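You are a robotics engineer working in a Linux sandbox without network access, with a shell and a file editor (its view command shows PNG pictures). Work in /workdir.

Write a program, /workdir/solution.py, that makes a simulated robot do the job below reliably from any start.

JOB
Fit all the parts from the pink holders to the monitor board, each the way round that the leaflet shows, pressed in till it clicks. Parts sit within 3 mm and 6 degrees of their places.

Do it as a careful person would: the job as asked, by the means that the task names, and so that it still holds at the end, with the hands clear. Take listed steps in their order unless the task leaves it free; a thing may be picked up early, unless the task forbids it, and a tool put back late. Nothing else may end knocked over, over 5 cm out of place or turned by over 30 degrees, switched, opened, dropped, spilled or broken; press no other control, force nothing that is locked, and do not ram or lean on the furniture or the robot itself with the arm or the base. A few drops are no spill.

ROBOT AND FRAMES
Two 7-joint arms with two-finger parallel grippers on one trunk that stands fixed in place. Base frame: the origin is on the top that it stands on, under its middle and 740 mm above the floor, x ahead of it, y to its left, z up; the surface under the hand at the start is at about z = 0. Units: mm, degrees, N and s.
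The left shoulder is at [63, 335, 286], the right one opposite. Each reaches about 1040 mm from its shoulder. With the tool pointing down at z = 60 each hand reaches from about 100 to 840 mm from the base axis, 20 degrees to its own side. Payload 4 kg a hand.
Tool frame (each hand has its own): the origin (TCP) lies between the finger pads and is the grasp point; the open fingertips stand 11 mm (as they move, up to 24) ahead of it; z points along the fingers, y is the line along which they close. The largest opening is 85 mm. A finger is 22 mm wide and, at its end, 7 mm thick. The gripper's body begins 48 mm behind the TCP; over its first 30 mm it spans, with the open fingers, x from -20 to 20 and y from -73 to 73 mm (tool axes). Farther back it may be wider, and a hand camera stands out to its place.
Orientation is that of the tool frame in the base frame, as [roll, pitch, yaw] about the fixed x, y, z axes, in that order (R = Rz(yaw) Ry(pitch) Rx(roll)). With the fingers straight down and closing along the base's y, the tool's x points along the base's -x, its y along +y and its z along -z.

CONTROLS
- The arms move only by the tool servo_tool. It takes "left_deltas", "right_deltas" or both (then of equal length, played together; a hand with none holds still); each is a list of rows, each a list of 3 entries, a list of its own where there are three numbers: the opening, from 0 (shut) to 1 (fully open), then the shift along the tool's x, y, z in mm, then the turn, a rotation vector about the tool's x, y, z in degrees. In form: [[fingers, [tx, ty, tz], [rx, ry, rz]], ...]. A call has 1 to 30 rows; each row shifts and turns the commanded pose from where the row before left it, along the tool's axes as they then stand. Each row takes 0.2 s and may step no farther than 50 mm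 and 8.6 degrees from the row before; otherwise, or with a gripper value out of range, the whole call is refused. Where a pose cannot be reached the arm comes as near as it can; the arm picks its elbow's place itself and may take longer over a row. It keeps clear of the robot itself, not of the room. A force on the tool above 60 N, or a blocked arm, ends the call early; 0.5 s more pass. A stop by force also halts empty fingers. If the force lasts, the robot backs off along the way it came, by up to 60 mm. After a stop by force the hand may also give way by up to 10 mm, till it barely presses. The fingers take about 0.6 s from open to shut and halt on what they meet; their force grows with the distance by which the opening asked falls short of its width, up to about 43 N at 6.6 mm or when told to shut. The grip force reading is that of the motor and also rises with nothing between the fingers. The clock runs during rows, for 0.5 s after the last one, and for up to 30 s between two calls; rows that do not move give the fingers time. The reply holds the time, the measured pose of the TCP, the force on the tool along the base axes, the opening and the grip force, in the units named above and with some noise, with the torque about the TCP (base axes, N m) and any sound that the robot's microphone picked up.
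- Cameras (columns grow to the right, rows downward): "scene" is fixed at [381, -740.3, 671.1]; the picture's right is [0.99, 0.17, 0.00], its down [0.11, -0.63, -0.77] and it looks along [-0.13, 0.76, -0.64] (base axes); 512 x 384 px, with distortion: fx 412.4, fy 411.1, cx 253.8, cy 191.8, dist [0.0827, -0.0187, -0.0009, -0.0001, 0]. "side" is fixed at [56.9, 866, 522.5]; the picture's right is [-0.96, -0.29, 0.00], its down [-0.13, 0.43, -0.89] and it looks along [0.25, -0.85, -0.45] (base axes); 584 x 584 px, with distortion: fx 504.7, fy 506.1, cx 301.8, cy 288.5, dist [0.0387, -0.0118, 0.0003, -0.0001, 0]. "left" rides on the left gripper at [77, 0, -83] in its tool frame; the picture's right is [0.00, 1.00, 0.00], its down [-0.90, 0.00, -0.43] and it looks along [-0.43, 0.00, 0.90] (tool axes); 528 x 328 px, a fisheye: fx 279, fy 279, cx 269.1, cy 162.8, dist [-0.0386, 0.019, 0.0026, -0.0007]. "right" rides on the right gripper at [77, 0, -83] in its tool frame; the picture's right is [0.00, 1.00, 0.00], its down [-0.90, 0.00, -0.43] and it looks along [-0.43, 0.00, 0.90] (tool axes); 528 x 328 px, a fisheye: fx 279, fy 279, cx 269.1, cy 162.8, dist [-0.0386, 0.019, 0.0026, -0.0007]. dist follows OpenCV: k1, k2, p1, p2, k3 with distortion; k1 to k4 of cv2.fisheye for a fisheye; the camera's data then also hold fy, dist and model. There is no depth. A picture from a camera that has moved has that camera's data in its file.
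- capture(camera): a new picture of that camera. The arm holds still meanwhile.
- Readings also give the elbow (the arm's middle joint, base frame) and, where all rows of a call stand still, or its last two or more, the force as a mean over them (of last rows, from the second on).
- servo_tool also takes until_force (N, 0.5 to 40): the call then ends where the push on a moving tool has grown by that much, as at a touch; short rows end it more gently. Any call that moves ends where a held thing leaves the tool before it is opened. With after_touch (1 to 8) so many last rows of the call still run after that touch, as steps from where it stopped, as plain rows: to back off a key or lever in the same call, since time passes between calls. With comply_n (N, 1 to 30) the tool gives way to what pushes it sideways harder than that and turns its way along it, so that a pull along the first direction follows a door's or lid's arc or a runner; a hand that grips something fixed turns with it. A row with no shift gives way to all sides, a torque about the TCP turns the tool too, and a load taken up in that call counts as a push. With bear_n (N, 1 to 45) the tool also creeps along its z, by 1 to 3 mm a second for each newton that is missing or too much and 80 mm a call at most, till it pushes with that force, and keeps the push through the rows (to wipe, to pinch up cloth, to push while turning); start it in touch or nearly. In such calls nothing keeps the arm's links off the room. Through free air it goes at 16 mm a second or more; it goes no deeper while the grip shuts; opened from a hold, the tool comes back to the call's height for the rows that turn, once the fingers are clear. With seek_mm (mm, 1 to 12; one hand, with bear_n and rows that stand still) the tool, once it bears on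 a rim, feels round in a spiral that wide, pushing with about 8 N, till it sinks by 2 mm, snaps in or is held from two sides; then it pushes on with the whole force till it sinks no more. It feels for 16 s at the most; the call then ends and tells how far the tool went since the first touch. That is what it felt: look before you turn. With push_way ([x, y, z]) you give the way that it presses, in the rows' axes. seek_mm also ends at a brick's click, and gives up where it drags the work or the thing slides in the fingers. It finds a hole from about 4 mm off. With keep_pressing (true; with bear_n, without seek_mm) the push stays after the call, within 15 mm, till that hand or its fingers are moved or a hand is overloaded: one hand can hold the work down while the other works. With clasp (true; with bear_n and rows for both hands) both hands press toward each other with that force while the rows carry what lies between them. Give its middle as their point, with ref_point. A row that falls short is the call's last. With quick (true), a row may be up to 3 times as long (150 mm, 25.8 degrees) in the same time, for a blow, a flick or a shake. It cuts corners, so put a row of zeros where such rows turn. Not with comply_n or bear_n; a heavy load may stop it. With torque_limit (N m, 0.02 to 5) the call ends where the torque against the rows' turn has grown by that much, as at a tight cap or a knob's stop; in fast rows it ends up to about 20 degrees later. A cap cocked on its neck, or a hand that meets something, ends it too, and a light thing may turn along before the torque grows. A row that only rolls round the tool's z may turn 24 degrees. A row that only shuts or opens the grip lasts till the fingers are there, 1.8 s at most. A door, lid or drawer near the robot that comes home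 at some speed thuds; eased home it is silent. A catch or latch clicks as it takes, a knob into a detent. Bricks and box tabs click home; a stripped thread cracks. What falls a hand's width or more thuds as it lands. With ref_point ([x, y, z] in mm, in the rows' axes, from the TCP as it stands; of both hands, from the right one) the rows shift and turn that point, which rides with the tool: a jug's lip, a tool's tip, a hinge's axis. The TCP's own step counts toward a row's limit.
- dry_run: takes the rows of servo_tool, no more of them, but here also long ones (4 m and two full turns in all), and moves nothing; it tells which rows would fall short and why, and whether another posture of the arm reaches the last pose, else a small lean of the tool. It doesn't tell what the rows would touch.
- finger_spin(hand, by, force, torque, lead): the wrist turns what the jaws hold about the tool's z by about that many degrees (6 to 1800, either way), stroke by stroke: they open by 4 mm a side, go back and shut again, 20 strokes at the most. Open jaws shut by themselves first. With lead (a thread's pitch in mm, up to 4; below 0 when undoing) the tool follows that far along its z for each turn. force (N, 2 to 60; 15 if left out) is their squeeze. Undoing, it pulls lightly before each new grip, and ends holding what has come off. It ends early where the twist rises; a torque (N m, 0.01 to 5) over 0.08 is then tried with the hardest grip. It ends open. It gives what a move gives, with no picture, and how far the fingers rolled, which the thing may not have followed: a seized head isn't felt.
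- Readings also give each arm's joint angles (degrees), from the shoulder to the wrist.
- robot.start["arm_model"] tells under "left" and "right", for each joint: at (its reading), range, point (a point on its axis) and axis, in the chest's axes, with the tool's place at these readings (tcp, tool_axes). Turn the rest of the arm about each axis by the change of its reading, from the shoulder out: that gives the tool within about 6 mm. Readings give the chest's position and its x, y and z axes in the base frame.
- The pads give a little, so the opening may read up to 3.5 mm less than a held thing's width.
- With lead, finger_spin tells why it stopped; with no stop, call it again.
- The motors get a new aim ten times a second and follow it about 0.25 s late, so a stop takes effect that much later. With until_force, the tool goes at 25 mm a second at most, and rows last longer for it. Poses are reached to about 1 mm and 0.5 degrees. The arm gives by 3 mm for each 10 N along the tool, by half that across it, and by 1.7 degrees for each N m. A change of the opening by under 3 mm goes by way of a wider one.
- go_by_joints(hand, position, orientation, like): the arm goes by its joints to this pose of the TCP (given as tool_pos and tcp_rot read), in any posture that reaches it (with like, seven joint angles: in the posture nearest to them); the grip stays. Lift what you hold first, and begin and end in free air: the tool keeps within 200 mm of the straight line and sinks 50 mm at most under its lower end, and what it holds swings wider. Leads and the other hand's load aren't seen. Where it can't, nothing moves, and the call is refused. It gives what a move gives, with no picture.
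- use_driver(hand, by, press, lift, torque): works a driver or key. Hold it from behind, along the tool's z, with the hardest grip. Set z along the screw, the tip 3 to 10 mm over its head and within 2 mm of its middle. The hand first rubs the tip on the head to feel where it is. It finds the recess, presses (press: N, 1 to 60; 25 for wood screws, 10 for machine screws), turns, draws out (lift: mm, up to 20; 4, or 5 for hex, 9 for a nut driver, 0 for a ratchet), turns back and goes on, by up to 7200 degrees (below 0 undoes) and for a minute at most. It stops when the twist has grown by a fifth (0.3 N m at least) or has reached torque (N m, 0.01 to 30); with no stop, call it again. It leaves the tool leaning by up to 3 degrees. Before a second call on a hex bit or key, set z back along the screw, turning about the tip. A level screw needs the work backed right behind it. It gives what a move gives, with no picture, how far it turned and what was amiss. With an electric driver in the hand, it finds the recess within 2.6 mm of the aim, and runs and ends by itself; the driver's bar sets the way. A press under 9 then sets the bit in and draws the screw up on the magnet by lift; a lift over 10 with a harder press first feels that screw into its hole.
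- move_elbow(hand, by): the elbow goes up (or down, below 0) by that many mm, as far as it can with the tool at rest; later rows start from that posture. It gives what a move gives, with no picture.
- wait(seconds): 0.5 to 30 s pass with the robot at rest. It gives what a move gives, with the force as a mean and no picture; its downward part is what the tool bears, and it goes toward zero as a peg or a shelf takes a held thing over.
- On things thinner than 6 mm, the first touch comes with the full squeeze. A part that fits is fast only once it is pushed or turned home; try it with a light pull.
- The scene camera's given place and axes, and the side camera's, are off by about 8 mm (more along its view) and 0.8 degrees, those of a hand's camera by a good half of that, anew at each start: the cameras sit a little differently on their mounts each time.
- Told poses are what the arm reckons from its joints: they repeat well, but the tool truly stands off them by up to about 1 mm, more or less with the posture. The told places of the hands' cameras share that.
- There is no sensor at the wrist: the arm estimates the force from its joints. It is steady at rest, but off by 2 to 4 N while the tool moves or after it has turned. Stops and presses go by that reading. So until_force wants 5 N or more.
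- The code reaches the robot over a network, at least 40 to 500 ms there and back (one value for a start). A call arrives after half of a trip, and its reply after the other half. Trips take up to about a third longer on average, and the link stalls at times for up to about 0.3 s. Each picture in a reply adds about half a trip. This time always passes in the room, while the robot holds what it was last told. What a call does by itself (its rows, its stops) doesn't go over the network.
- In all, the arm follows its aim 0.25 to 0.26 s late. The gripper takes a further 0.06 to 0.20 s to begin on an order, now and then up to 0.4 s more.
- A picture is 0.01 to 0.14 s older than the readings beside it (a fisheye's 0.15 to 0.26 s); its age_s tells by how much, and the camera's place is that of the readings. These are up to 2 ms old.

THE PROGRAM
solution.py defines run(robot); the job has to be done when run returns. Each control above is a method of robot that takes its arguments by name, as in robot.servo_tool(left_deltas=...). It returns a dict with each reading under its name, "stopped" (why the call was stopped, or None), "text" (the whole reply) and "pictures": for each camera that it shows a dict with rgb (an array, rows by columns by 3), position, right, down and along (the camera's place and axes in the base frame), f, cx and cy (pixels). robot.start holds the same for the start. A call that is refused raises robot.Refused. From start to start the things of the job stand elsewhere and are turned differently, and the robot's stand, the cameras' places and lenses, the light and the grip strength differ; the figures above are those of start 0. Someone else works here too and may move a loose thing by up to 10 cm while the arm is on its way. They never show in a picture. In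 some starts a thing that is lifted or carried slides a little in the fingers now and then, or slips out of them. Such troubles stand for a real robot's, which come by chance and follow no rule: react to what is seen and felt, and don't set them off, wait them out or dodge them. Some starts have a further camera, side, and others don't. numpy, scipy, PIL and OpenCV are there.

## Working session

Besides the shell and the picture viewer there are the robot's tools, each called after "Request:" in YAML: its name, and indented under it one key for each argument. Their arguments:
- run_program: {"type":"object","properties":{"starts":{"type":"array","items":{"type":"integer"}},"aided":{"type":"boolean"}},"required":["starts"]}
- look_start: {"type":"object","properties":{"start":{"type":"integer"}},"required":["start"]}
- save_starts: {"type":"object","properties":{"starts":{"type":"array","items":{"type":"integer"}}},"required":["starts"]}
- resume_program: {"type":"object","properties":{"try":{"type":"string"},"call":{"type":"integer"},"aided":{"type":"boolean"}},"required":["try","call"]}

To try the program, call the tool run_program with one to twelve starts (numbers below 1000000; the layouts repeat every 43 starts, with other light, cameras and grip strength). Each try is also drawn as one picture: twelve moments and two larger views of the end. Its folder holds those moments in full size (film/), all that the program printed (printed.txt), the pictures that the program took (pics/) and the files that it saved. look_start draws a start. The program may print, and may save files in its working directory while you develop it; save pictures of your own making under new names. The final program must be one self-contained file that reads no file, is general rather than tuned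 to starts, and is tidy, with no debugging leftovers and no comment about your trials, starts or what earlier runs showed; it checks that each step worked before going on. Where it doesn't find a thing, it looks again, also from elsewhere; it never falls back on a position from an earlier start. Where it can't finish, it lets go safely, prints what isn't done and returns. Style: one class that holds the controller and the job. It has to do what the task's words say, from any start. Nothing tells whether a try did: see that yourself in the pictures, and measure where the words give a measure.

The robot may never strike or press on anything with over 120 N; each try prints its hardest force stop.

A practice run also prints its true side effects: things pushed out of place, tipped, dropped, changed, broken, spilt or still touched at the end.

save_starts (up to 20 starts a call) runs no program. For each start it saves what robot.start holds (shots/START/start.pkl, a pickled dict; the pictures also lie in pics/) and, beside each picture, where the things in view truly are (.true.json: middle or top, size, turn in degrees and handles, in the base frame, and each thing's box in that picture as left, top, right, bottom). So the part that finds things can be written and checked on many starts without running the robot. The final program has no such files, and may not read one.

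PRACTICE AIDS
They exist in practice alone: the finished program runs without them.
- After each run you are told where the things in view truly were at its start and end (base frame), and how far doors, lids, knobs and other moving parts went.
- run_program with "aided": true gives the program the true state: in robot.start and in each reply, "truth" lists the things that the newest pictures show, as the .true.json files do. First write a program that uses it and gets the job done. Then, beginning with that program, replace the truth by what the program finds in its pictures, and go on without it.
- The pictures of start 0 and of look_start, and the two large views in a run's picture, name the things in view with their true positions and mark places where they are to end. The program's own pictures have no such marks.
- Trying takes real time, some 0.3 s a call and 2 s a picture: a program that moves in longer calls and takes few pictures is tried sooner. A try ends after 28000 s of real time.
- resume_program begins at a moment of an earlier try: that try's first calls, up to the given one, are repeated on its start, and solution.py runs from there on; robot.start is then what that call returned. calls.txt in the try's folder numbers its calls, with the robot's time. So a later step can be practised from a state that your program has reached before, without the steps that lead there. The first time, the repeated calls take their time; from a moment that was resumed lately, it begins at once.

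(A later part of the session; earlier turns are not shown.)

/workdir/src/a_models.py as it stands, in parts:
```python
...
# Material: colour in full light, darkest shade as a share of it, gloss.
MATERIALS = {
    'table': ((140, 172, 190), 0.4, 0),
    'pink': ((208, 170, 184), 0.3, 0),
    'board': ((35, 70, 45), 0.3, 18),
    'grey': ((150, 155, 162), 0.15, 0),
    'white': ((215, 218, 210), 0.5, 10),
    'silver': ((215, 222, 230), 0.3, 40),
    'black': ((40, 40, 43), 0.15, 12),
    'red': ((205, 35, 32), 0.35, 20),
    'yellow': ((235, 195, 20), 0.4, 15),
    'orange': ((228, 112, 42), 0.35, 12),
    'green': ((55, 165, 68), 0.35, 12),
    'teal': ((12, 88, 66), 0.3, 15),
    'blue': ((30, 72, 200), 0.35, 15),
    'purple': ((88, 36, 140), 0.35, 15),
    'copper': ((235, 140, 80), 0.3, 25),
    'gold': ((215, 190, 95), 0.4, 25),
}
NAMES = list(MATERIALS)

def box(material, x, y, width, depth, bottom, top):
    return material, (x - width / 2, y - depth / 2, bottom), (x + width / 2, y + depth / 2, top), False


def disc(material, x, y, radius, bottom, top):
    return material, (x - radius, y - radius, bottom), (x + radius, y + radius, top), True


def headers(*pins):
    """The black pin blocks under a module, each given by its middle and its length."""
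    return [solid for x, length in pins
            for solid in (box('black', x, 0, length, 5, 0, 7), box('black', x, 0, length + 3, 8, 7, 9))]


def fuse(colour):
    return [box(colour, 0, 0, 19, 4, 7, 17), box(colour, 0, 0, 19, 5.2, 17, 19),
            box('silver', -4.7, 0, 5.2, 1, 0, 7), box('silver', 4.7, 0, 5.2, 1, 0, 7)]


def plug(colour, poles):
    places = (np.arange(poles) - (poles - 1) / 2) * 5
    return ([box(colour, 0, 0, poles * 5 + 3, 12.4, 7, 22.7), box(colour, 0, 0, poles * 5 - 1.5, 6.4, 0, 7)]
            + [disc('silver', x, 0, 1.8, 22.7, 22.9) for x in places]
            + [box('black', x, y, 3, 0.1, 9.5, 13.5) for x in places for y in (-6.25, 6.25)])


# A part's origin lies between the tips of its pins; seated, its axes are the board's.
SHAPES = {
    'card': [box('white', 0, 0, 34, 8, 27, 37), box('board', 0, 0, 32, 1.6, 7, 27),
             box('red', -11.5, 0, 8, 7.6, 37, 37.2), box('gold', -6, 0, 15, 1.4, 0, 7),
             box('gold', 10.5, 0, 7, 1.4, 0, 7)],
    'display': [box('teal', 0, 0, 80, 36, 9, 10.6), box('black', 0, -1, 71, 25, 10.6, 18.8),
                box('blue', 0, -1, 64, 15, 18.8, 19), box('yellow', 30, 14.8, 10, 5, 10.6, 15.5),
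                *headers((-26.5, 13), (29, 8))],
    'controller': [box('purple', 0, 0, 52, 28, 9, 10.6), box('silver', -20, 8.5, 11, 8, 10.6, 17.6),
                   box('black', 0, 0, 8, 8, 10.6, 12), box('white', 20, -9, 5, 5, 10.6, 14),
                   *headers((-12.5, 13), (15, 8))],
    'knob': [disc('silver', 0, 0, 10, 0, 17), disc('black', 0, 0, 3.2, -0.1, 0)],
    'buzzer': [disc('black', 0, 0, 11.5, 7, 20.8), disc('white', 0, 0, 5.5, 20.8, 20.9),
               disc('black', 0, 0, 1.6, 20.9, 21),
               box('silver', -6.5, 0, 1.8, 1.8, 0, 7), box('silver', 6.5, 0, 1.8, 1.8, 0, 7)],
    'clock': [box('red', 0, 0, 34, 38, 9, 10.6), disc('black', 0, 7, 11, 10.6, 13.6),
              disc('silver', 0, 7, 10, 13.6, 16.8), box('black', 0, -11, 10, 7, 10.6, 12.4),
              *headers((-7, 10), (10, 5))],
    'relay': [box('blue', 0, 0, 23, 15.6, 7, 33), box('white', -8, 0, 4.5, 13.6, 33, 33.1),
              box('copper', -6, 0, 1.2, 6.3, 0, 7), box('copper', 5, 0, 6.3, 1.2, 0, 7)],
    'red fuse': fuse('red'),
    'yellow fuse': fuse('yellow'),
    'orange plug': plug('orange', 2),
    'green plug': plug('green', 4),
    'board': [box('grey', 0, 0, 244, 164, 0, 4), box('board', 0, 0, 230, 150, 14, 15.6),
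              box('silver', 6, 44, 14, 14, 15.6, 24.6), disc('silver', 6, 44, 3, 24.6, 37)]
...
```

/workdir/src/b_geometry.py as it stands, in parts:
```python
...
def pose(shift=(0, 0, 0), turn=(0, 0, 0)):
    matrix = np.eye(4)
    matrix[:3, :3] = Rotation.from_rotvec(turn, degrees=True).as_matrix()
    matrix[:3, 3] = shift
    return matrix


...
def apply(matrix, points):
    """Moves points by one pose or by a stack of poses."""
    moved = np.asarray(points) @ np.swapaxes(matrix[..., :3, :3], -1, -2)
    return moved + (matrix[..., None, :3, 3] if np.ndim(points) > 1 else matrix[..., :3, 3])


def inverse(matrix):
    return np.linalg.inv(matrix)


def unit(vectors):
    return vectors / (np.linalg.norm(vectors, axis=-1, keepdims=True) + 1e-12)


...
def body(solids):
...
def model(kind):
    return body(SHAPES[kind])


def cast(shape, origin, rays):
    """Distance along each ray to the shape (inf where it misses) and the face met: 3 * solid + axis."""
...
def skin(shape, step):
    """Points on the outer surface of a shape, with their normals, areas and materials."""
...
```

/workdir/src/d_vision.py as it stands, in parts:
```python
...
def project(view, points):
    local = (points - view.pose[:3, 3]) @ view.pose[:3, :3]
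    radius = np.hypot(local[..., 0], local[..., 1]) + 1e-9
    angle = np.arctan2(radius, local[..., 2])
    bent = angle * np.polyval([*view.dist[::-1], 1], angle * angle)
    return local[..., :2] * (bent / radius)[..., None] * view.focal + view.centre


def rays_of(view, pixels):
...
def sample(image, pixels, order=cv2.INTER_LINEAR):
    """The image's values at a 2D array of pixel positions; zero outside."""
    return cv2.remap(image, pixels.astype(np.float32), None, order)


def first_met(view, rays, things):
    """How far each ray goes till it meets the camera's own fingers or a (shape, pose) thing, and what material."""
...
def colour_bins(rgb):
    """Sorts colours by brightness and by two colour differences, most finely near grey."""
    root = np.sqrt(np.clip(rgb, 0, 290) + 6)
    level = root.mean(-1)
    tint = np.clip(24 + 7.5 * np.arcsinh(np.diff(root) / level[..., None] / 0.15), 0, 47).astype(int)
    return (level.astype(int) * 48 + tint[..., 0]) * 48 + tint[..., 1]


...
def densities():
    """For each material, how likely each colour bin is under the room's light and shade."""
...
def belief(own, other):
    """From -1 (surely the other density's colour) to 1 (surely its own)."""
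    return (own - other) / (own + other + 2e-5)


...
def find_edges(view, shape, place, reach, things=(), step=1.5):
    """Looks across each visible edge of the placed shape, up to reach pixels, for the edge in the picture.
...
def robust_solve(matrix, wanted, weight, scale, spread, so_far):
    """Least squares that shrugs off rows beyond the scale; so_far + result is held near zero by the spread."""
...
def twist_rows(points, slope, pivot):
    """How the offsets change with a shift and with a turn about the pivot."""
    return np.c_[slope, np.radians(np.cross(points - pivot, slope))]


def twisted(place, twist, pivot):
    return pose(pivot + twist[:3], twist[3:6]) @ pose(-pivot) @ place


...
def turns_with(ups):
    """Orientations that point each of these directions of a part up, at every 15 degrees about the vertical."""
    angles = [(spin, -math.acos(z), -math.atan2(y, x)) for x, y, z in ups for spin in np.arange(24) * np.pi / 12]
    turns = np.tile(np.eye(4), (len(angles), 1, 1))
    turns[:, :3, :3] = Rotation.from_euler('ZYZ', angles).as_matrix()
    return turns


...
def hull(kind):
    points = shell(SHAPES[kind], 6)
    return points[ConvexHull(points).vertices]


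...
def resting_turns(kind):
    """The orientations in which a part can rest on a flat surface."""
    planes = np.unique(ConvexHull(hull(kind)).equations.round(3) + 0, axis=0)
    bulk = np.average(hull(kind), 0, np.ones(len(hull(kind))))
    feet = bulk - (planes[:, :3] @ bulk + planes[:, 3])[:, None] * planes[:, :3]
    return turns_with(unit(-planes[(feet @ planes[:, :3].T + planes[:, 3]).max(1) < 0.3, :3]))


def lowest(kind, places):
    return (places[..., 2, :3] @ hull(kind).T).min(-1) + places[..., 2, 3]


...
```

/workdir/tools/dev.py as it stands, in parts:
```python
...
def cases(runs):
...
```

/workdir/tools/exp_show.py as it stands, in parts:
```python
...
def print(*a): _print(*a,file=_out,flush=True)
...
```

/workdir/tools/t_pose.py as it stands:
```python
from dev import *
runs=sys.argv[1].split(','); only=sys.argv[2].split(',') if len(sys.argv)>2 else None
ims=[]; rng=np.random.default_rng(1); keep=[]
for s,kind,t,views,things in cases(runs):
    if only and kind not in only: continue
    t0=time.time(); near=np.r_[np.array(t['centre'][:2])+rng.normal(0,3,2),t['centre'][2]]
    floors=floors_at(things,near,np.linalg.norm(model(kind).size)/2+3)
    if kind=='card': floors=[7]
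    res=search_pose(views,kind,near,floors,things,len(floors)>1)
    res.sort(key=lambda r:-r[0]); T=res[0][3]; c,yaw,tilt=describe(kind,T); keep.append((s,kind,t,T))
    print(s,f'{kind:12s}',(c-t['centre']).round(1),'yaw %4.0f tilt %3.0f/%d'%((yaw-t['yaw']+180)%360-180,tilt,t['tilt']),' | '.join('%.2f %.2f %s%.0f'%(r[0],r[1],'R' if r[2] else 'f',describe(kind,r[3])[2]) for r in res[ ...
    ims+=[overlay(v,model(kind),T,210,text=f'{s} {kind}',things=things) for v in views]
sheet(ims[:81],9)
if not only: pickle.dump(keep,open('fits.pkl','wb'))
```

```bash
cd /workdir/tools; cat > ba.py <<'E'
from dev import *
def adjust(kind,obs,prior=0.5,reaches=(2,1.5,1.5,1.2)):
    """obs: list of [views, place, things, spread]"""
    solids=SHAPES[kind]; keys={}; slots=[]
    vals=[[sorted({round(s[e][a],2) for s in solids for e in (1,2) if not(s[3] and a<2)})] for a in range(3)]
    for i,(m,lo,hi,rd) in enumerate(solids):
        for a in range(3):
            for e,v in ((0,lo[a]),(1,hi[a])):
                if rd and a<2:
                    slots.append((i,e,a,keys.setdefault(('r',round((hi[0]-lo[0])/2,2)),len(keys)),2*e-1))
                    slots.append((i,e,a,keys.setdefault(('c'+'xy'[a],round((hi[a]+lo[a])/2,2)),len(keys)),1))
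                else:
                    v=round(v,2); sym=a<2 and -v in vals[a][0]
                    slots.append((i,e,a,keys.setdefault(('xyz'[a]+('±' if sym else ''),abs(v) if sym else v),len(keys)),np.sign(v) if sym else 1))
    n=len(keys); tot=np.zeros(n)
    def make(p):
        S=[[m,list(lo),list(hi),rd] for m,lo,hi,rd in solids]
        for i,e,a,k,sg in slots: S[i][1+e][a]+=sg*p[k]
        for s in S:
            for a in range(3): s[2][a]=max(s[2][a],s[1][a]+.05)
        return body(S)
    for reach in reaches:
        sh=make(tot); N=n+1+sum(6+3*len(o[0]) for o in obs); A=[];b=[];w=[]; spread=[prior]*n+[.3]; col=n+1; cols=[]
        for o in obs:
            views,place,things,sp=o; piv=apply(place,sh.centre); cols.append(col); spread+=list(sp)+[.25]*(3*len(views))
            for j,v in enumerate(views):
                P,off,sl,st=find_edges(v,sh,place,reach,things,1.0); R=np.zeros((len(P),N)); R[:,col:col+6]=twist_rows(P,sl,piv); R[:,col+6+3*j:col+9+3*j]=sl
                Lc=apply(inverse(place),P); sloc=sl@place[:3,:3]; done=np.zeros((len(P),n),bool)
                for i,e,a,k,sg in slots:
                    lo,hi=sh.low[i],sh.high[i]; on=((Lc>lo-1e-3)&(Lc<hi+1e-3)).all(1)
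                    if sh.rounded[i] and a<2:
                        d=Lc[:,:2]-(lo+hi)[:2]/2; on&=abs(np.hypot(*d.T)-(hi[0]-lo[0])/2)<2e-2
                        R[on,k]=(unit(d)*sloc[:,:2]).sum(1)[on] if list(keys)[k][0]=='r' else sloc[on,a]
                    else:
                        on&=abs(Lc[:,a]-(lo,hi)[e][a])<1e-3; R[on,k]=sg*sloc[on,a]
                # bias towards the darker side
                px=project(v,P); g=np.stack([(project(v,P+.05*unit(sl))-px)],0)[0]; g=unit(g)
                if len(P):
                    pr=sample(v.smooth,px[:,None]+(off[:,None]+np.array([-1.5,1.5]))[:,:,None]*g[:,None]).mean(2); R[:,n]=(pr[:,0]-pr[:,1])/pr.sum(1)
                A.append(R);b.append(off);w.append(st)
            col+=6+3*len(views)
        A=np.vstack(A);b=np.concatenate(b);w=np.concatenate(w); so=np.zeros(N); so[:n]=tot
        x=robust_solve(A,b,w,reach/3,spread,so); tot+=x[:n]
        for o,c in zip(obs,cols): o[1]=twisted(o[1],x[c:c+6],apply(o[1],sh.centre))
    info=(A[:,:n]**2*w[:,None]).sum(0)
    print(kind,len(obs),'bias %.2f'%x[n],'res %.2f'%np.median(abs(A@x-b)[w>.5]))
    print('   ','; '.join(f'{k[0]}{k[1]:g}→{k[1]+t:.1f}' for (k,t,i) in sorted(zip(keys,tot,info)) if i>8))
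if __name__=='__main__':
    fits=pickle.load(open('fits.pkl','rb')); obs={}
    for (s,kind,t,views,things),f in zip(cases('014_start5,014_start22,014_start26,014_start29'.split(',')),fits):
        flat=abs(lowest(kind,f[3])-(7 if kind=='card' else 0))<.1
        obs.setdefault(kind,[]).append([views,f[3],things,(3,3,.3,.5,.5,5) if flat else (3,3,3,5,5,5)])
    for k in obs: adjust(k,obs[k])
    st={}
    for k in obs:
        S=skin(model(k),1.0)
        for views,place,things,_ in obs[k]:
            for v in views:
                P=apply(place,S.points); eye=v.pose[:3,3]; px=project(v,P); ok=np.ones(len(P),bool)
                f0=None
                for d in ((0,0),(1.5,0),(-1.5,0),(0,1.5),(0,-1.5)):
                    r=rays_of(v,px+d); dist,f=cast(model(k),apply(inverse(place),eye),r@place[:3,:3])
                    if f0 is None: f0=f; ok&=abs(dist-np.linalg.norm(P-eye,axis=1))<.3; ok&=first_met(v,r,things)[0]>dist
                    ok&=f==f0
                c=sample(v.rgb,px[None])[0]; nz=(S.normals@place[:3,:3].T)[:,2]
                for m in set(S.material[ok]):
                    for up in (0,1):
                        q=ok&(S.material==m)&((nz>.6)==up)
                        if q.sum()>1: st.setdefault((NAMES[m],k,up),[]).append((np.median(c[q],0),np.median(belief(densities()[m][colour_bins(c[q])],densities()[:2].max(0)[colour_bins(c[q])]))))
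    for key in sorted(st):
        c=np.array([a for a,b in st[key]]); b=np.array([b for a,b in st[key]]); o=np.argsort(c.sum(1))
        print(key,len(c),c[o[0]].round(),c[o[len(o)//2]].round(),c[o[-1]].round(),'belief min %.2f med %.2f'%(b.min(),np.median(b)))
E
python3 ba.py
```

```text
buzzer 4 bias 0.10 res 0.20
    cx0→0.5; cy0→0.1; r1.6→1.3; r5.5→5.2; r11.5→11.1; x±5.6→5.3; x±7.4→7.2; y±0.9→1.0; z7→7.5; z20.8→20.3; z20.9→21.1; z21→20.5
card 11 bias 0.82 res 0.19
    x-15.5→-14.9; x-13.5→-13.7; x-7.5→-7.2; x1.5→1.1; x7→7.0; x14→14.1; x±16→16.8; x±17→16.8; y±0.7→1.6; y±0.8→0.8; y±3.8→4.1; y±4→3.8; z0→-0.9; z7→7.7; z27→27.6; z37→36.1; z37.2→36.5
red fuse 1 bias 0.05 res 0.19
    x±2.1→2.0; x±7.3→7.3; x±9.5→9.2; y±0.5→0.2; y±2→1.9; y±2.6→2.0; z0→0.1; z7→6.8; z19→19.1
controller 1 bias 0.24 res 0.19
    x-25.5→-25.3; x-14.5→-14.8; x17.5→17.2; x22.5→22.2; x±4→4.3; x±19→18.6; x±26→25.9; y-11.5→-11.8; y-6.5→-6.2; y4.5→4.5; y12.5→12.2; y±2.5→2.6; y±4→3.8; y±14→13.7; z0→-0.1; z9→8.7; z10.6→10.6; z12→12.1; z14→14.3; z17.6→17.6
display 4 bias 1.09 res 0.16
    x-20→-20.3; x25→25.1; x35→34.9; x±32→32.1; x±33→33.1; x±35.5→35.3; x±40→39.8; y-13.5→-13.7; y-8.5→-9.5; y6.5→6.7; y11.5→10.9; y12.3→12.1; y17.3→17.2; y±18→17.8; z0→-0.1; z9→9.3; z10.6→10.8; z15.5→15.6; z18.8→18.6; z19→18.7
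relay 5 bias 0.29 res 0.18
    x-10.25→-10.3; x-6.6→-6.8; x-5.75→-5.9; x-5.4→-5.5; x1.85→1.8; x8.15→8.0; x±11.5→11.2; y±0.6→0.7; y±3.15→3.2; y±6.8→6.7; y±7.8→7.5; z0→-0.1; z7→7.8; z33→32.3; z33.1→32.7
knob 3 bias 0.01 res 0.27
    cx0→-0.0; cy0→-0.0; r10→9.8; z0→-0.1; z17→16.3
clock 2 bias 0.08 res 0.18
    cx0→-0.1; cy7→7.9; r10→9.9; r11→10.4; x-12→-12.1; x±5→4.8; x±17→16.7; y-14.5→-14.7; y-7.5→-7.2; y±19→18.7; z9→9.0; z10.6→10.7; z12.4→11.8; z13.6→14.5; z16.8→16.0
orange plug 2 bias 0.30 res 0.21
    cx-2.5→-2.6; cx2.5→2.6; cy0→-0.0; r1.8→1.6; x±1→1.0; x±4→4.0; x±4.25→4.1; x±6.5→6.4; y±3.2→3.1; y±6.2→5.9; y±6.3→6.1; z0→0.2; z7→7.4; z13.5→13.6; z22.7→22.0; z22.9→22.6
green plug 2 bias 0.35 res 0.18
    cx-7.5→-7.6; cx-2.5→-2.5; cx2.5→2.3; cx7.5→7.7; cy0→0.1; r1.8→1.8; x±1→1.3; x±4→3.8; x±6→6.3; x±9→8.9; x±9.25→9.4; x±11.5→11.5; y±3.2→2.7; y±6.2→5.9; y±6.3→6.2; z0→-0.3; z7→7.7; z22.7→22.5; z22.9→22.6
yellow fuse 2 bias 0.07 res 0.25
    x±2.1→1.9; x±7.3→7.5; x±9.5→9.1; y±0.5→0.2; y±2→2.0; y±2.6→2.0; z0→0.3; z7→7.0; z19→18.8
('black', 'buzzer', 0) 12 [22. 23. 27.] [27. 33. 37.] [31. 40. 45.] belief min 0.11 med 0.97
('black', 'buzzer', 1) 12 [34. 38. 41.] [44. 49. 52.] [72. 77. 83.] belief min 0.25 med 0.92
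('black', 'clock', 0) 2 [68. 20. 17.] [95. 40. 41.] [95. 40. 41.] belief min -0.06 med -0.03
('black', 'clock', 1) 6 [34. 34. 36.] [41. 42. 45.] [48. 51. 54.] belief min 0.85 med 0.98
('black', 'controller', 1) 3 [15. 13. 20.] [28. 30. 32.] [33. 35. 37.] belief min 0.90 med 0.99
('black', 'display', 0) 11 [3. 7. 5.] [ 9. 15. 17.] [13. 30. 28.] belief min 0.03 med 0.66
('black', 'display', 1) 12 [ 9. 12. 12.] [28. 33. 39.] [56. 63. 71.] belief min -0.12 med 0.68
('black', 'green plug', 1) 6 [14. 56. 23.] [25. 59. 30.] [46. 99. 61.] belief min 0.00 med 0.00
('blue', 'display', 1) 12 [ 33.  56. 134.] [ 54.  86. 191.] [113. 137. 221.] belief min 0.86 med 1.00
('blue', 'relay', 0) 15 [22. 43. 82.] [ 31.  59. 115.] [ 38.  80. 164.] belief min 0.92 med 0.99
('blue', 'relay', 1) 15 [ 47.  87. 164.] [ 53. 109. 222.] [ 99. 140. 238.] belief min 0.95 med 0.97
('board', 'card', 0) 31 [26. 41. 31.] [41. 68. 50.] [92. 94. 91.] belief min -0.64 med 0.98
('copper', 'relay', 0) 2 [78. 45. 25.] [69. 49. 35.] [69. 49. 35.] belief min 0.94 med 0.95
('copper', 'relay', 1) 2 [132.  78.  50.] [333. 267. 184.] [333. 267. 184.] belief min 0.93 med 0.96
('gold', 'card', 0) 6 [50. 42. 42.] [108.  95. 100.] [131. 115. 123.] belief min -1.00 med -0.99
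('green', 'green plug', 0) 6 [25. 53. 38.] [34. 82. 50.] [50. 82. 53.] belief min 0.19 med 0.85
('green', 'green plug', 1) 6 [ 45. 114.  64.] [ 68. 165.  94.] [ 87. 185. 113.] belief min 0.96 med 0.99
('orange', 'orange plug', 0) 6 [88. 53. 32.] [132.  79.  47.] [149.  94.  58.] belief min 0.73 med 0.99
('orange', 'orange plug', 1) 6 [160.  92.  43.] [223. 127.  56.] [241. 149.  84.] belief min 0.99 med 1.00
('purple', 'controller', 1) 3 [66. 49. 94.] [ 67.  43. 103.] [ 76.  44. 124.] belief min 0.98 med 0.99
('red', 'card', 1) 33 [126.  42.  39.] [192.  66.  65.] [215.  95.  95.] belief min 0.99 med 1.00
('red', 'clock', 1) 6 [135.  33.  28.] [163.  45.  40.] [152.  57.  56.] belief min 0.99 med 1.00
('red', 'red fuse', 0) 1 [121.  47.  50.] [121.  47.  50.] [121.  47.  50.] belief min 0.97 med 0.97
('red', 'red fuse', 1) 3 [187.  52.  47.] [202.  48.  42.] [201.  68.  66.] belief min 1.00 med 1.00
('silver', 'clock', 0) 3 [75. 53. 55.] [106.  70.  73.] [99. 82. 87.] belief min -0.96 med -0.79
('silver', 'clock', 1) 6 [ 92. 101. 104.] [130. 141. 148.] [212. 233. 244.] belief min -0.04 med 0.33
('silver', 'controller', 0) 2 [99. 87. 96.] [130. 115. 128.] [130. 115. 128.] belief min -0.73 med -0.44
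('silver', 'controller', 1) 3 [ 79.  81. 102.] [105. 108. 123.] [155. 170. 176.] belief min 0.00 med 0.36
('silver', 'knob', 0) 9 [ 79.  95. 105.] [ 90. 110. 122.] [121. 121. 132.] belief min -0.99 med -0.99
('silver', 'knob', 1) 9 [ 94. 104. 109.] [147. 162. 170.] [196. 214. 225.] belief min 0.08 med 0.21
('silver', 'orange plug', 1) 6 [123.  95.  75.] [151. 129. 116.] [212. 210. 204.] belief min -0.35 med 0.10
('silver', 'red fuse', 1) 3 [106. 116. 121.] [136. 147. 148.] [188. 203. 213.] belief min 0.48 med 0.68
('silver', 'yellow fuse', 1) 6 [123. 134. 138.] [166. 182. 191.] [269. 269. 269.] belief min 0.21 med 0.75
('teal', 'display', 1) 12 [10. 36. 30.] [30. 61. 49.] [ 89. 112.  87.] belief min -0.75 med 0.99
('white', 'buzzer', 0) 2 [88. 81. 87.] [111. 107. 109.] [111. 107. 109.] belief min -0.57 med -0.02
('white', 'buzzer', 1) 6 [195. 210. 211.] [218. 233. 234.] [248. 263. 264.] belief min 0.99 med 0.99
('white', 'card', 0) 33 [106. 112. 113.] [145. 146. 147.] [181. 182. 183.] belief min 0.89 med 1.00
('white', 'card', 1) 33 [149. 157. 154.] [216. 229. 227.] [249. 263. 262.] belief min 1.00 med 1.00
('white', 'controller', 0) 1 [ 93.  98. 100.] [ 93.  98. 100.] [ 93.  98. 100.] belief min 0.59 med 0.59
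('white', 'controller', 1) 3 [166. 177. 177.] [198. 211. 212.] [206. 218. 214.] belief min 0.99 med 1.00
('white', 'relay', 0) 1 [78. 93. 97.] [78. 93. 97.] [78. 93. 97.] belief min -1.00 med -1.00
('white', 'relay', 1) 12 [181. 197. 201.] [225. 240. 247.] [245. 265. 269.] belief min 0.88 med 0.99
('yellow', 'display', 0) 8 [42. 36.  3.] [80. 68.  4.] [110. 102.  31.] belief min 0.01 med 0.86
('yellow', 'display', 1) 12 [109.  94.  30.] [212. 182.  37.] [214. 196. 126.] belief min 0.40 med 0.99
('yellow', 'yellow fuse', 0) 3 [123.  98.  54.] [125. 121.  69.] [131. 126.  66.] belief min 0.07 med 0.38
('yellow', 'yellow fuse', 1) 6 [187. 169.  30.] [230. 205.  29.] [230. 209.  86.] belief min 0.95 med 0.99
```

```bash
cd /workdir; python3 - <<'E'
s=open('src/a_models.py').read()
a=s.index("MATERIALS = {"); b=s.index("NAMES = ")
s=s[:a]+'''MATERIALS = {
    'table': ((140, 172, 190), 0.35, 0),
    'pink': ((208, 170, 184), 0.3, 0),
    'board': ((36, 66, 46), 0.3, 14),
    'grey': ((150, 160, 168), 0.15, 0),
    'white': ((216, 228, 226), 0.4, 8),
    'silver': ((205, 224, 233), 0.35, 8),
    'black': ((42, 46, 50), 0.15, 10),
    'red': ((195, 45, 42), 0.35, 18),
    'yellow': ((230, 200, 24), 0.35, 15),
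    'orange': ((223, 122, 50), 0.35, 12),
    'green': ((62, 162, 86), 0.3, 12),
    'teal': ((16, 72, 54), 0.3, 15),
    'blue': ((42, 95, 210), 0.35, 15),
    'purple': ((72, 38, 120), 0.35, 15),
    'copper': ((225, 135, 80), 0.3, 25),
    'gold': ((215, 190, 95), 0.4, 25),
}
'''+s[b:]
a=s.index("def fuse("); b=s.index("    'board': [box('grey', 0, 0, 244")
s=s[:a]+'''def fuse(colour):
    return [box(colour, 0, 0, 18.5, 4, 7, 19), box('silver', -4.7, 0, 5.4, 0.8, 0, 7), box('silver', 4.7, 0, 5.4, 0.8, 0, 7)]


def plug(colour, poles):
    places = (np.arange(poles) - (poles - 1) / 2) * 5
    return ([box(colour, 0, 0, poles * 5 + 2.8, 12, 7.4, 22.3), box(colour, 0, 0, poles * 5 - 1.5, 6, 0, 7.4)]
            + [disc('silver', x, 0, 1.7, 22.3, 22.5) for x in places]
            + [box('black', x, y, 2.8, 0.1, 9.7, 13.5) for x in places for y in (-6.05, 6.05)])


# A part's origin lies between the tips of its pins; seated, its axes are the board's.
SHAPES = {
    'card': [box('white', 0, 0, 33.6, 7.6, 27.6, 36.3), box('board', 0, 0, 33, 1.6, 7.2, 27.6),
             box('red', -11.1, 0, 7.7, 7.4, 36.3, 36.5), box('gold', -6, 0, 15, 1.4, 0, 7.2),
             box('gold', 10.5, 0, 7, 1.4, 0, 7.2)],
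    'display': [box('teal', 0, 0, 79.6, 35.6, 9.1, 10.7), box('black', 0, -1.4, 70.6, 24.6, 10.7, 18.6),
                box('blue', 0, -1.4, 64.2, 16.2, 18.6, 18.7), box('yellow', 30, 14.6, 9.8, 5.1, 10.7, 15.6),
                *headers((-26.5, 13), (29, 8))],
    'controller': [box('purple', 0, 0, 51.7, 27.5, 9, 10.6), box('silver', -20, 8.4, 10.5, 7.7, 10.6, 17.6),
                   box('black', 0, 0, 8.4, 7.8, 10.6, 12), box('white', 19.7, -9, 5, 5.4, 10.6, 14.2),
                   *headers((-12.5, 13), (15, 8))],
    'knob': [disc('silver', 0, 0, 9.8, 0, 16.4), disc('black', 0, 0, 3.2, -0.1, 0)],
    'buzzer': [disc('black', 0, 0, 11.2, 7.4, 20.5), disc('white', 0, 0, 5.3, 20.5, 20.6),
               disc('black', 0, 0, 1.4, 20.6, 20.7),
               box('silver', -6.4, 0, 1.9, 1.9, 0, 7.4), box('silver', 6.4, 0, 1.9, 1.9, 0, 7.4)],
    'clock': [box('red', 0, 0, 33.5, 37.5, 9, 10.7), disc('black', 0, 7.8, 10.5, 10.7, 14.3),
              disc('silver', 0, 7.8, 9.9, 14.3, 16.2), box('black', 0, -11, 9.6, 7.4, 10.7, 12),
              *headers((-7, 10), (10, 5))],
    'relay': [box('blue', 0, 0, 22.5, 15.1, 7.6, 32.4), box('white', -8.1, 0, 4.4, 13.4, 32.4, 32.6),
              box('copper', -6.1, 0, 1.3, 6.3, 0, 7.6), box('copper', 4.9, 0, 6.2, 1.3, 0, 7.6)],
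    'red fuse': fuse('red'),
    'yellow fuse': fuse('yellow'),
    'orange plug': plug('orange', 2),
    'green plug': plug('green', 4),
'''+s[b:]
open('src/a_models.py','w').write(s)
s=open('src/d_vision.py').read()
s=s.replace('''    planes = np.unique(ConvexHull(hull(kind)).equations.round(3) + 0, axis=0)
    bulk = np.average(hull(kind), 0, np.ones(len(hull(kind))))
    feet = bulk - (planes[:, :3] @ bulk + planes[:, 3])[:, None] * planes[:, :3]
    return turns_with(unit(-planes[(feet @ planes[:, :3].T + planes[:, 3]).max(1) < 0.3, :3]))
''','''    planes, centre, ups = ConvexHull(hull(kind)).equations, model(kind).centre, [np.array([0, 0, 1])]
    for normal, offset in zip(planes[:, :3], planes[:, 3]):
        foot = centre - (normal @ centre + offset) * normal
        if (planes @ [*foot, 1]).max() < 0.3 and (ups @ -normal).max() < 0.99:
            ups.append(-normal)
    return turns_with(ups)
''')
s=s.replace("-math.acos(z), -math.atan2(y, x))","-math.atan2(math.hypot(x, y), z), -math.atan2(y, x))")
open('src/d_vision.py','w').write(s)
E
cd tools; python3 -c "
from dev import *
for k in list(SHAPES)[:11]: print(k,len(hull(k)),len(resting_turns(k))//24,np.degrees(np.arccos(resting_turns(k)[::24,2,2])).round())
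"; time python3 t_pose.py 014_start5,014_start22,014_start26,014_start29 | cut -c1-110;  python3 t_pose.py 014_start22,014_start26,014_start5 knob,buzzer,display >/dev/null
```

```text
card 20 6 [  0.  89.  84.  90.  84. 180.]
display 22 9 [  0.  31.  90. 179. 117.  31.  90.  90.  90.]
controller 19 10 [  0.  39.  39.  90.  90.  90.  90. 102. 168. 175.]
knob 40 18 [  0.  90.  90.  90.  90.  90.  90.  90.  90.  90.  90.  90.  90.  90. 180.  90.  90.  90.]
buzzer 40 30 [  0.  36. 179.  65.  58.  65.  58.  63.  36.  63.  65.  58.  65.  58.  90.  90.  90.  90.  90.  90.  90.  90.  90.  90.  90.  90.  90.  90.  90.  90.]
clock 29 9 [  0. 162.  97. 108.  29.  62.  65.  29. 180.]
relay 18 6 [  0.  90.  90.  90.  90. 180.]
red fuse 12 8 [  0.  90.  90. 180.  90.  90.  75.  75.]
yellow fuse 12 8 [  0.  90.  90. 180.  90.  90.  75.  75.]
orange plug 24 6 [  0.  90.  90.  88.  88. 178.]
green plug 24 8 [  0.  74.  90.  90.  74.  88. 178.  91.]
5 buzzer       [ 0.9 -2.8 -0.7] yaw -107 tilt   0/0 1.24 0.79 R0 | 0.54 0.29 R36 | 0.53 0.28 R36 | 0.53 0.28 R
5 card         [ 1.2 -1.8 -0.8] yaw   -0 tilt   0/0 0.93 0.69 R0 | 0.66 0.57 R0 | 0.14 0.22 R89 | 0.12 0.18 R0
5 red fuse     [ 1.7 -1.9 -0. ] yaw -180 tilt  90/88 1.30 0.72 R90 | 0.84 0.45 R90 | 0.55 0.26 R180 | 0.53 0.2
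5 controller   [ 1.  -1.8 -0.6] yaw    1 tilt  39/38 1.02 0.66 f39 | 0.89 0.53 f39 | 0.84 0.54 f38 | 0.74 0.40
5 display      [ 2.  -1.9 -1.3] yaw   -0 tilt  46/46 1.00 0.70 f46 | 0.85 0.67 f45 | 0.74 0.48 f39 | 0.57 0.39
5 relay        [-0.7  0.4 -0.7] yaw   -0 tilt   0/0 1.33 0.67 R0 | 0.97 0.49 R0 | 0.67 0.29 R180 | 0.65 0.25 R
5 knob         [ 0.1 -0.3 -0.8] yaw  -85 tilt   0/0 0.84 0.47 R0 | 0.57 0.26 R90 | 0.55 0.26 R90 | 0.47 0.19 R
5 card         [-0.1 -0.1 -0.8] yaw    0 tilt   0/0 0.92 0.65 R0 | 0.63 0.53 R0 | 0.05 0.11 R0 | 0.03 0.15 R90
5 card         [ 0.  -0.3 -0.8] yaw    0 tilt   0/0 0.94 0.67 R0 | 0.68 0.55 R0 | 0.17 0.16 R0 | -0.01 0.10 R0
22 clock        [ 0.9 -0.8  0.3] yaw    0 tilt  29/29 1.24 0.73 R29 | 0.51 0.28 R0 | 0.30 0.28 R29 | 0.22 0.23
22 relay        [ 0.8 -0.2 -0.7] yaw   -0 tilt   0/0 1.34 0.72 R0 | 0.96 0.51 R0 | 0.74 0.37 R180 | 0.66 0.29 
22 card         [ 1.5 -0.9 -0.8] yaw   -0 tilt   0/0 0.92 0.68 R0 | 0.62 0.55 R0 | 0.12 0.20 R90 | 0.10 0.21 R
22 display      [ 0.7 -0.8 -0.7] yaw   -0 tilt   0/0 1.16 0.69 R0 | 0.99 0.63 R0 | 0.58 0.32 R31 | 0.55 0.32 R
22 orange plug  [ 0.4 -0.7 -0.8] yaw   -1 tilt   0/0 1.17 0.67 R0 | 0.81 0.44 R0 | 0.54 0.28 R178 | 0.53 0.25 
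22 buzzer       [ 0.4 -0.  -0.7] yaw   38 tilt   0/0 1.19 0.68 R0 | 1.17 0.72 f2 | 1.16 0.71 f2 | 0.90 0.64 f1
22 green plug   [0.6 0.1 0.1] yaw -180 tilt  91/90 1.33 0.58 R91 | 1.29 0.60 f92 | 1.26 0.57 f94 | 0.93 0.33 R
22 knob         [ 0.5 -0.2 -1.1] yaw -168 tilt  16/20 0.88 0.55 f16 | 0.86 0.52 f15 | 0.78 0.33 R0 | 0.69 0.26
22 card         [ 0.6 -0.2 -0.8] yaw    0 tilt   0/0 0.88 0.64 R0 | 0.63 0.54 R0 | 0.11 0.12 R0 | 0.02 0.11 R0
22 card         [ 0.5 -0.2 -0.8] yaw    0 tilt   0/0 0.94 0.66 R0 | 0.67 0.55 R0 | 0.16 0.13 R0 | 0.04 0.16 R8
22 yellow fuse  [ 1.2 -0.8 -0. ] yaw    0 tilt  90/88 1.18 0.63 R90 | 0.84 0.46 R90 | 0.56 0.26 R90 | 0.55 0.2
26 display      [ 0.3 -1.  -0.7] yaw    0 tilt   0/0 1.33 0.82 R0 | 1.02 0.65 R0 | 0.57 0.35 R31 | 0.55 0.36 R
26 relay        [ 0.8  1.1 -0.7] yaw   -1 tilt   0/0 1.43 0.77 R0 | 1.05 0.57 R0 | 0.79 0.26 R0 | 0.66 0.26 R0
26 buzzer       [0.  1.5 0.2] yaw  173 tilt 168/165 1.19 0.65 f168 | 1.18 0.65 f168 | 1.01 0.44 R179 | 0.82 0.
26 relay        [ 0.9  0.1 -0.7] yaw   -0 tilt   0/0 1.45 0.80 R0 | 1.09 0.63 R0 | 0.67 0.37 R180 | 0.66 0.25 
26 card         [ 0.7  0.4 -0.8] yaw    0 tilt   0/0 0.93 0.69 R0 | 0.66 0.58 R0 | 0.13 0.18 R0 | 0.10 0.18 R9
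26 card         [ 0.6  0.5 -0.8] yaw    0 tilt   0/0 0.98 0.69 R0 | 0.72 0.59 R0 | 0.00 0.15 R90 | -0.01 0.13 
26 orange plug  [ 0.5  0.5 -0.8] yaw  180 tilt   0/0 1.26 0.77 R0 | 0.83 0.47 R0 | 0.61 0.30 R0 | 0.57 0.31 R1
29 buzzer       [ 0.6 -0.1 -0.1] yaw    1 tilt  90/90 1.07 0.64 R90 | 0.85 0.49 R90 | 0.61 0.31 R90 | 0.60 0.3
29 card         [ 0.6 -0.9 -0.7] yaw   -1 tilt   0/0 0.94 0.68 R0 | 0.69 0.59 R0 | 0.13 0.23 R89 | 0.10 0.20 R
29 display      [ 0.6 -1.3 -0.7] yaw   -0 tilt   0/0 1.22 0.73 R0 | 0.97 0.60 R0 | 0.56 0.37 R31 | 0.55 0.34 R
29 relay        [ 1.2 -0.7 -0.5] yaw   -1 tilt  90/90 1.52 0.73 R90 | 1.37 0.62 R90 | 1.28 0.62 R90 | 1.27 0.6
29 knob         [-0.1 -0.5 -0.8] yaw -157 tilt   0/0 0.93 0.52 R0 | 0.58 0.26 R90 | 0.56 0.26 R90 | 0.54 0.25 
29 clock        [-1.  -0.2  0.3] yaw    0 tilt  29/29 1.33 0.79 R29 | 0.57 0.32 R0 | 0.29 0.29 R29 | 0.23 0.23
29 card         [ 0.5 -0.5 -0.7] yaw    0 tilt   0/0 0.86 0.62 R0 | 0.37 0.35 R0 | 0.10 0.13 R0 | 0.05 0.11 R0
29 green plug   [-0.5 -0.   0.1] yaw -180 tilt  91/90 1.44 0.70 R91 | 1.38 0.70 f91 | 1.38 0.70 f91 | 1.05 0.4
29 yellow fuse  [-0.5  0.5 -0. ] yaw -180 tilt  90/88 1.27 0.69 R90 | 0.74 0.38 R90 | 0.60 0.30 R90 | 0.58 0.2
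29 card         [ 0.3 -0.1 -0.8] yaw   -0 tilt   0/0 0.90 0.63 R0 | 0.67 0.56 R0 | 0.13 0.16 R0 | 0.09 0.14 R0
real	0m28.379s
user	0m33.361s
sys	0m0.466s
```

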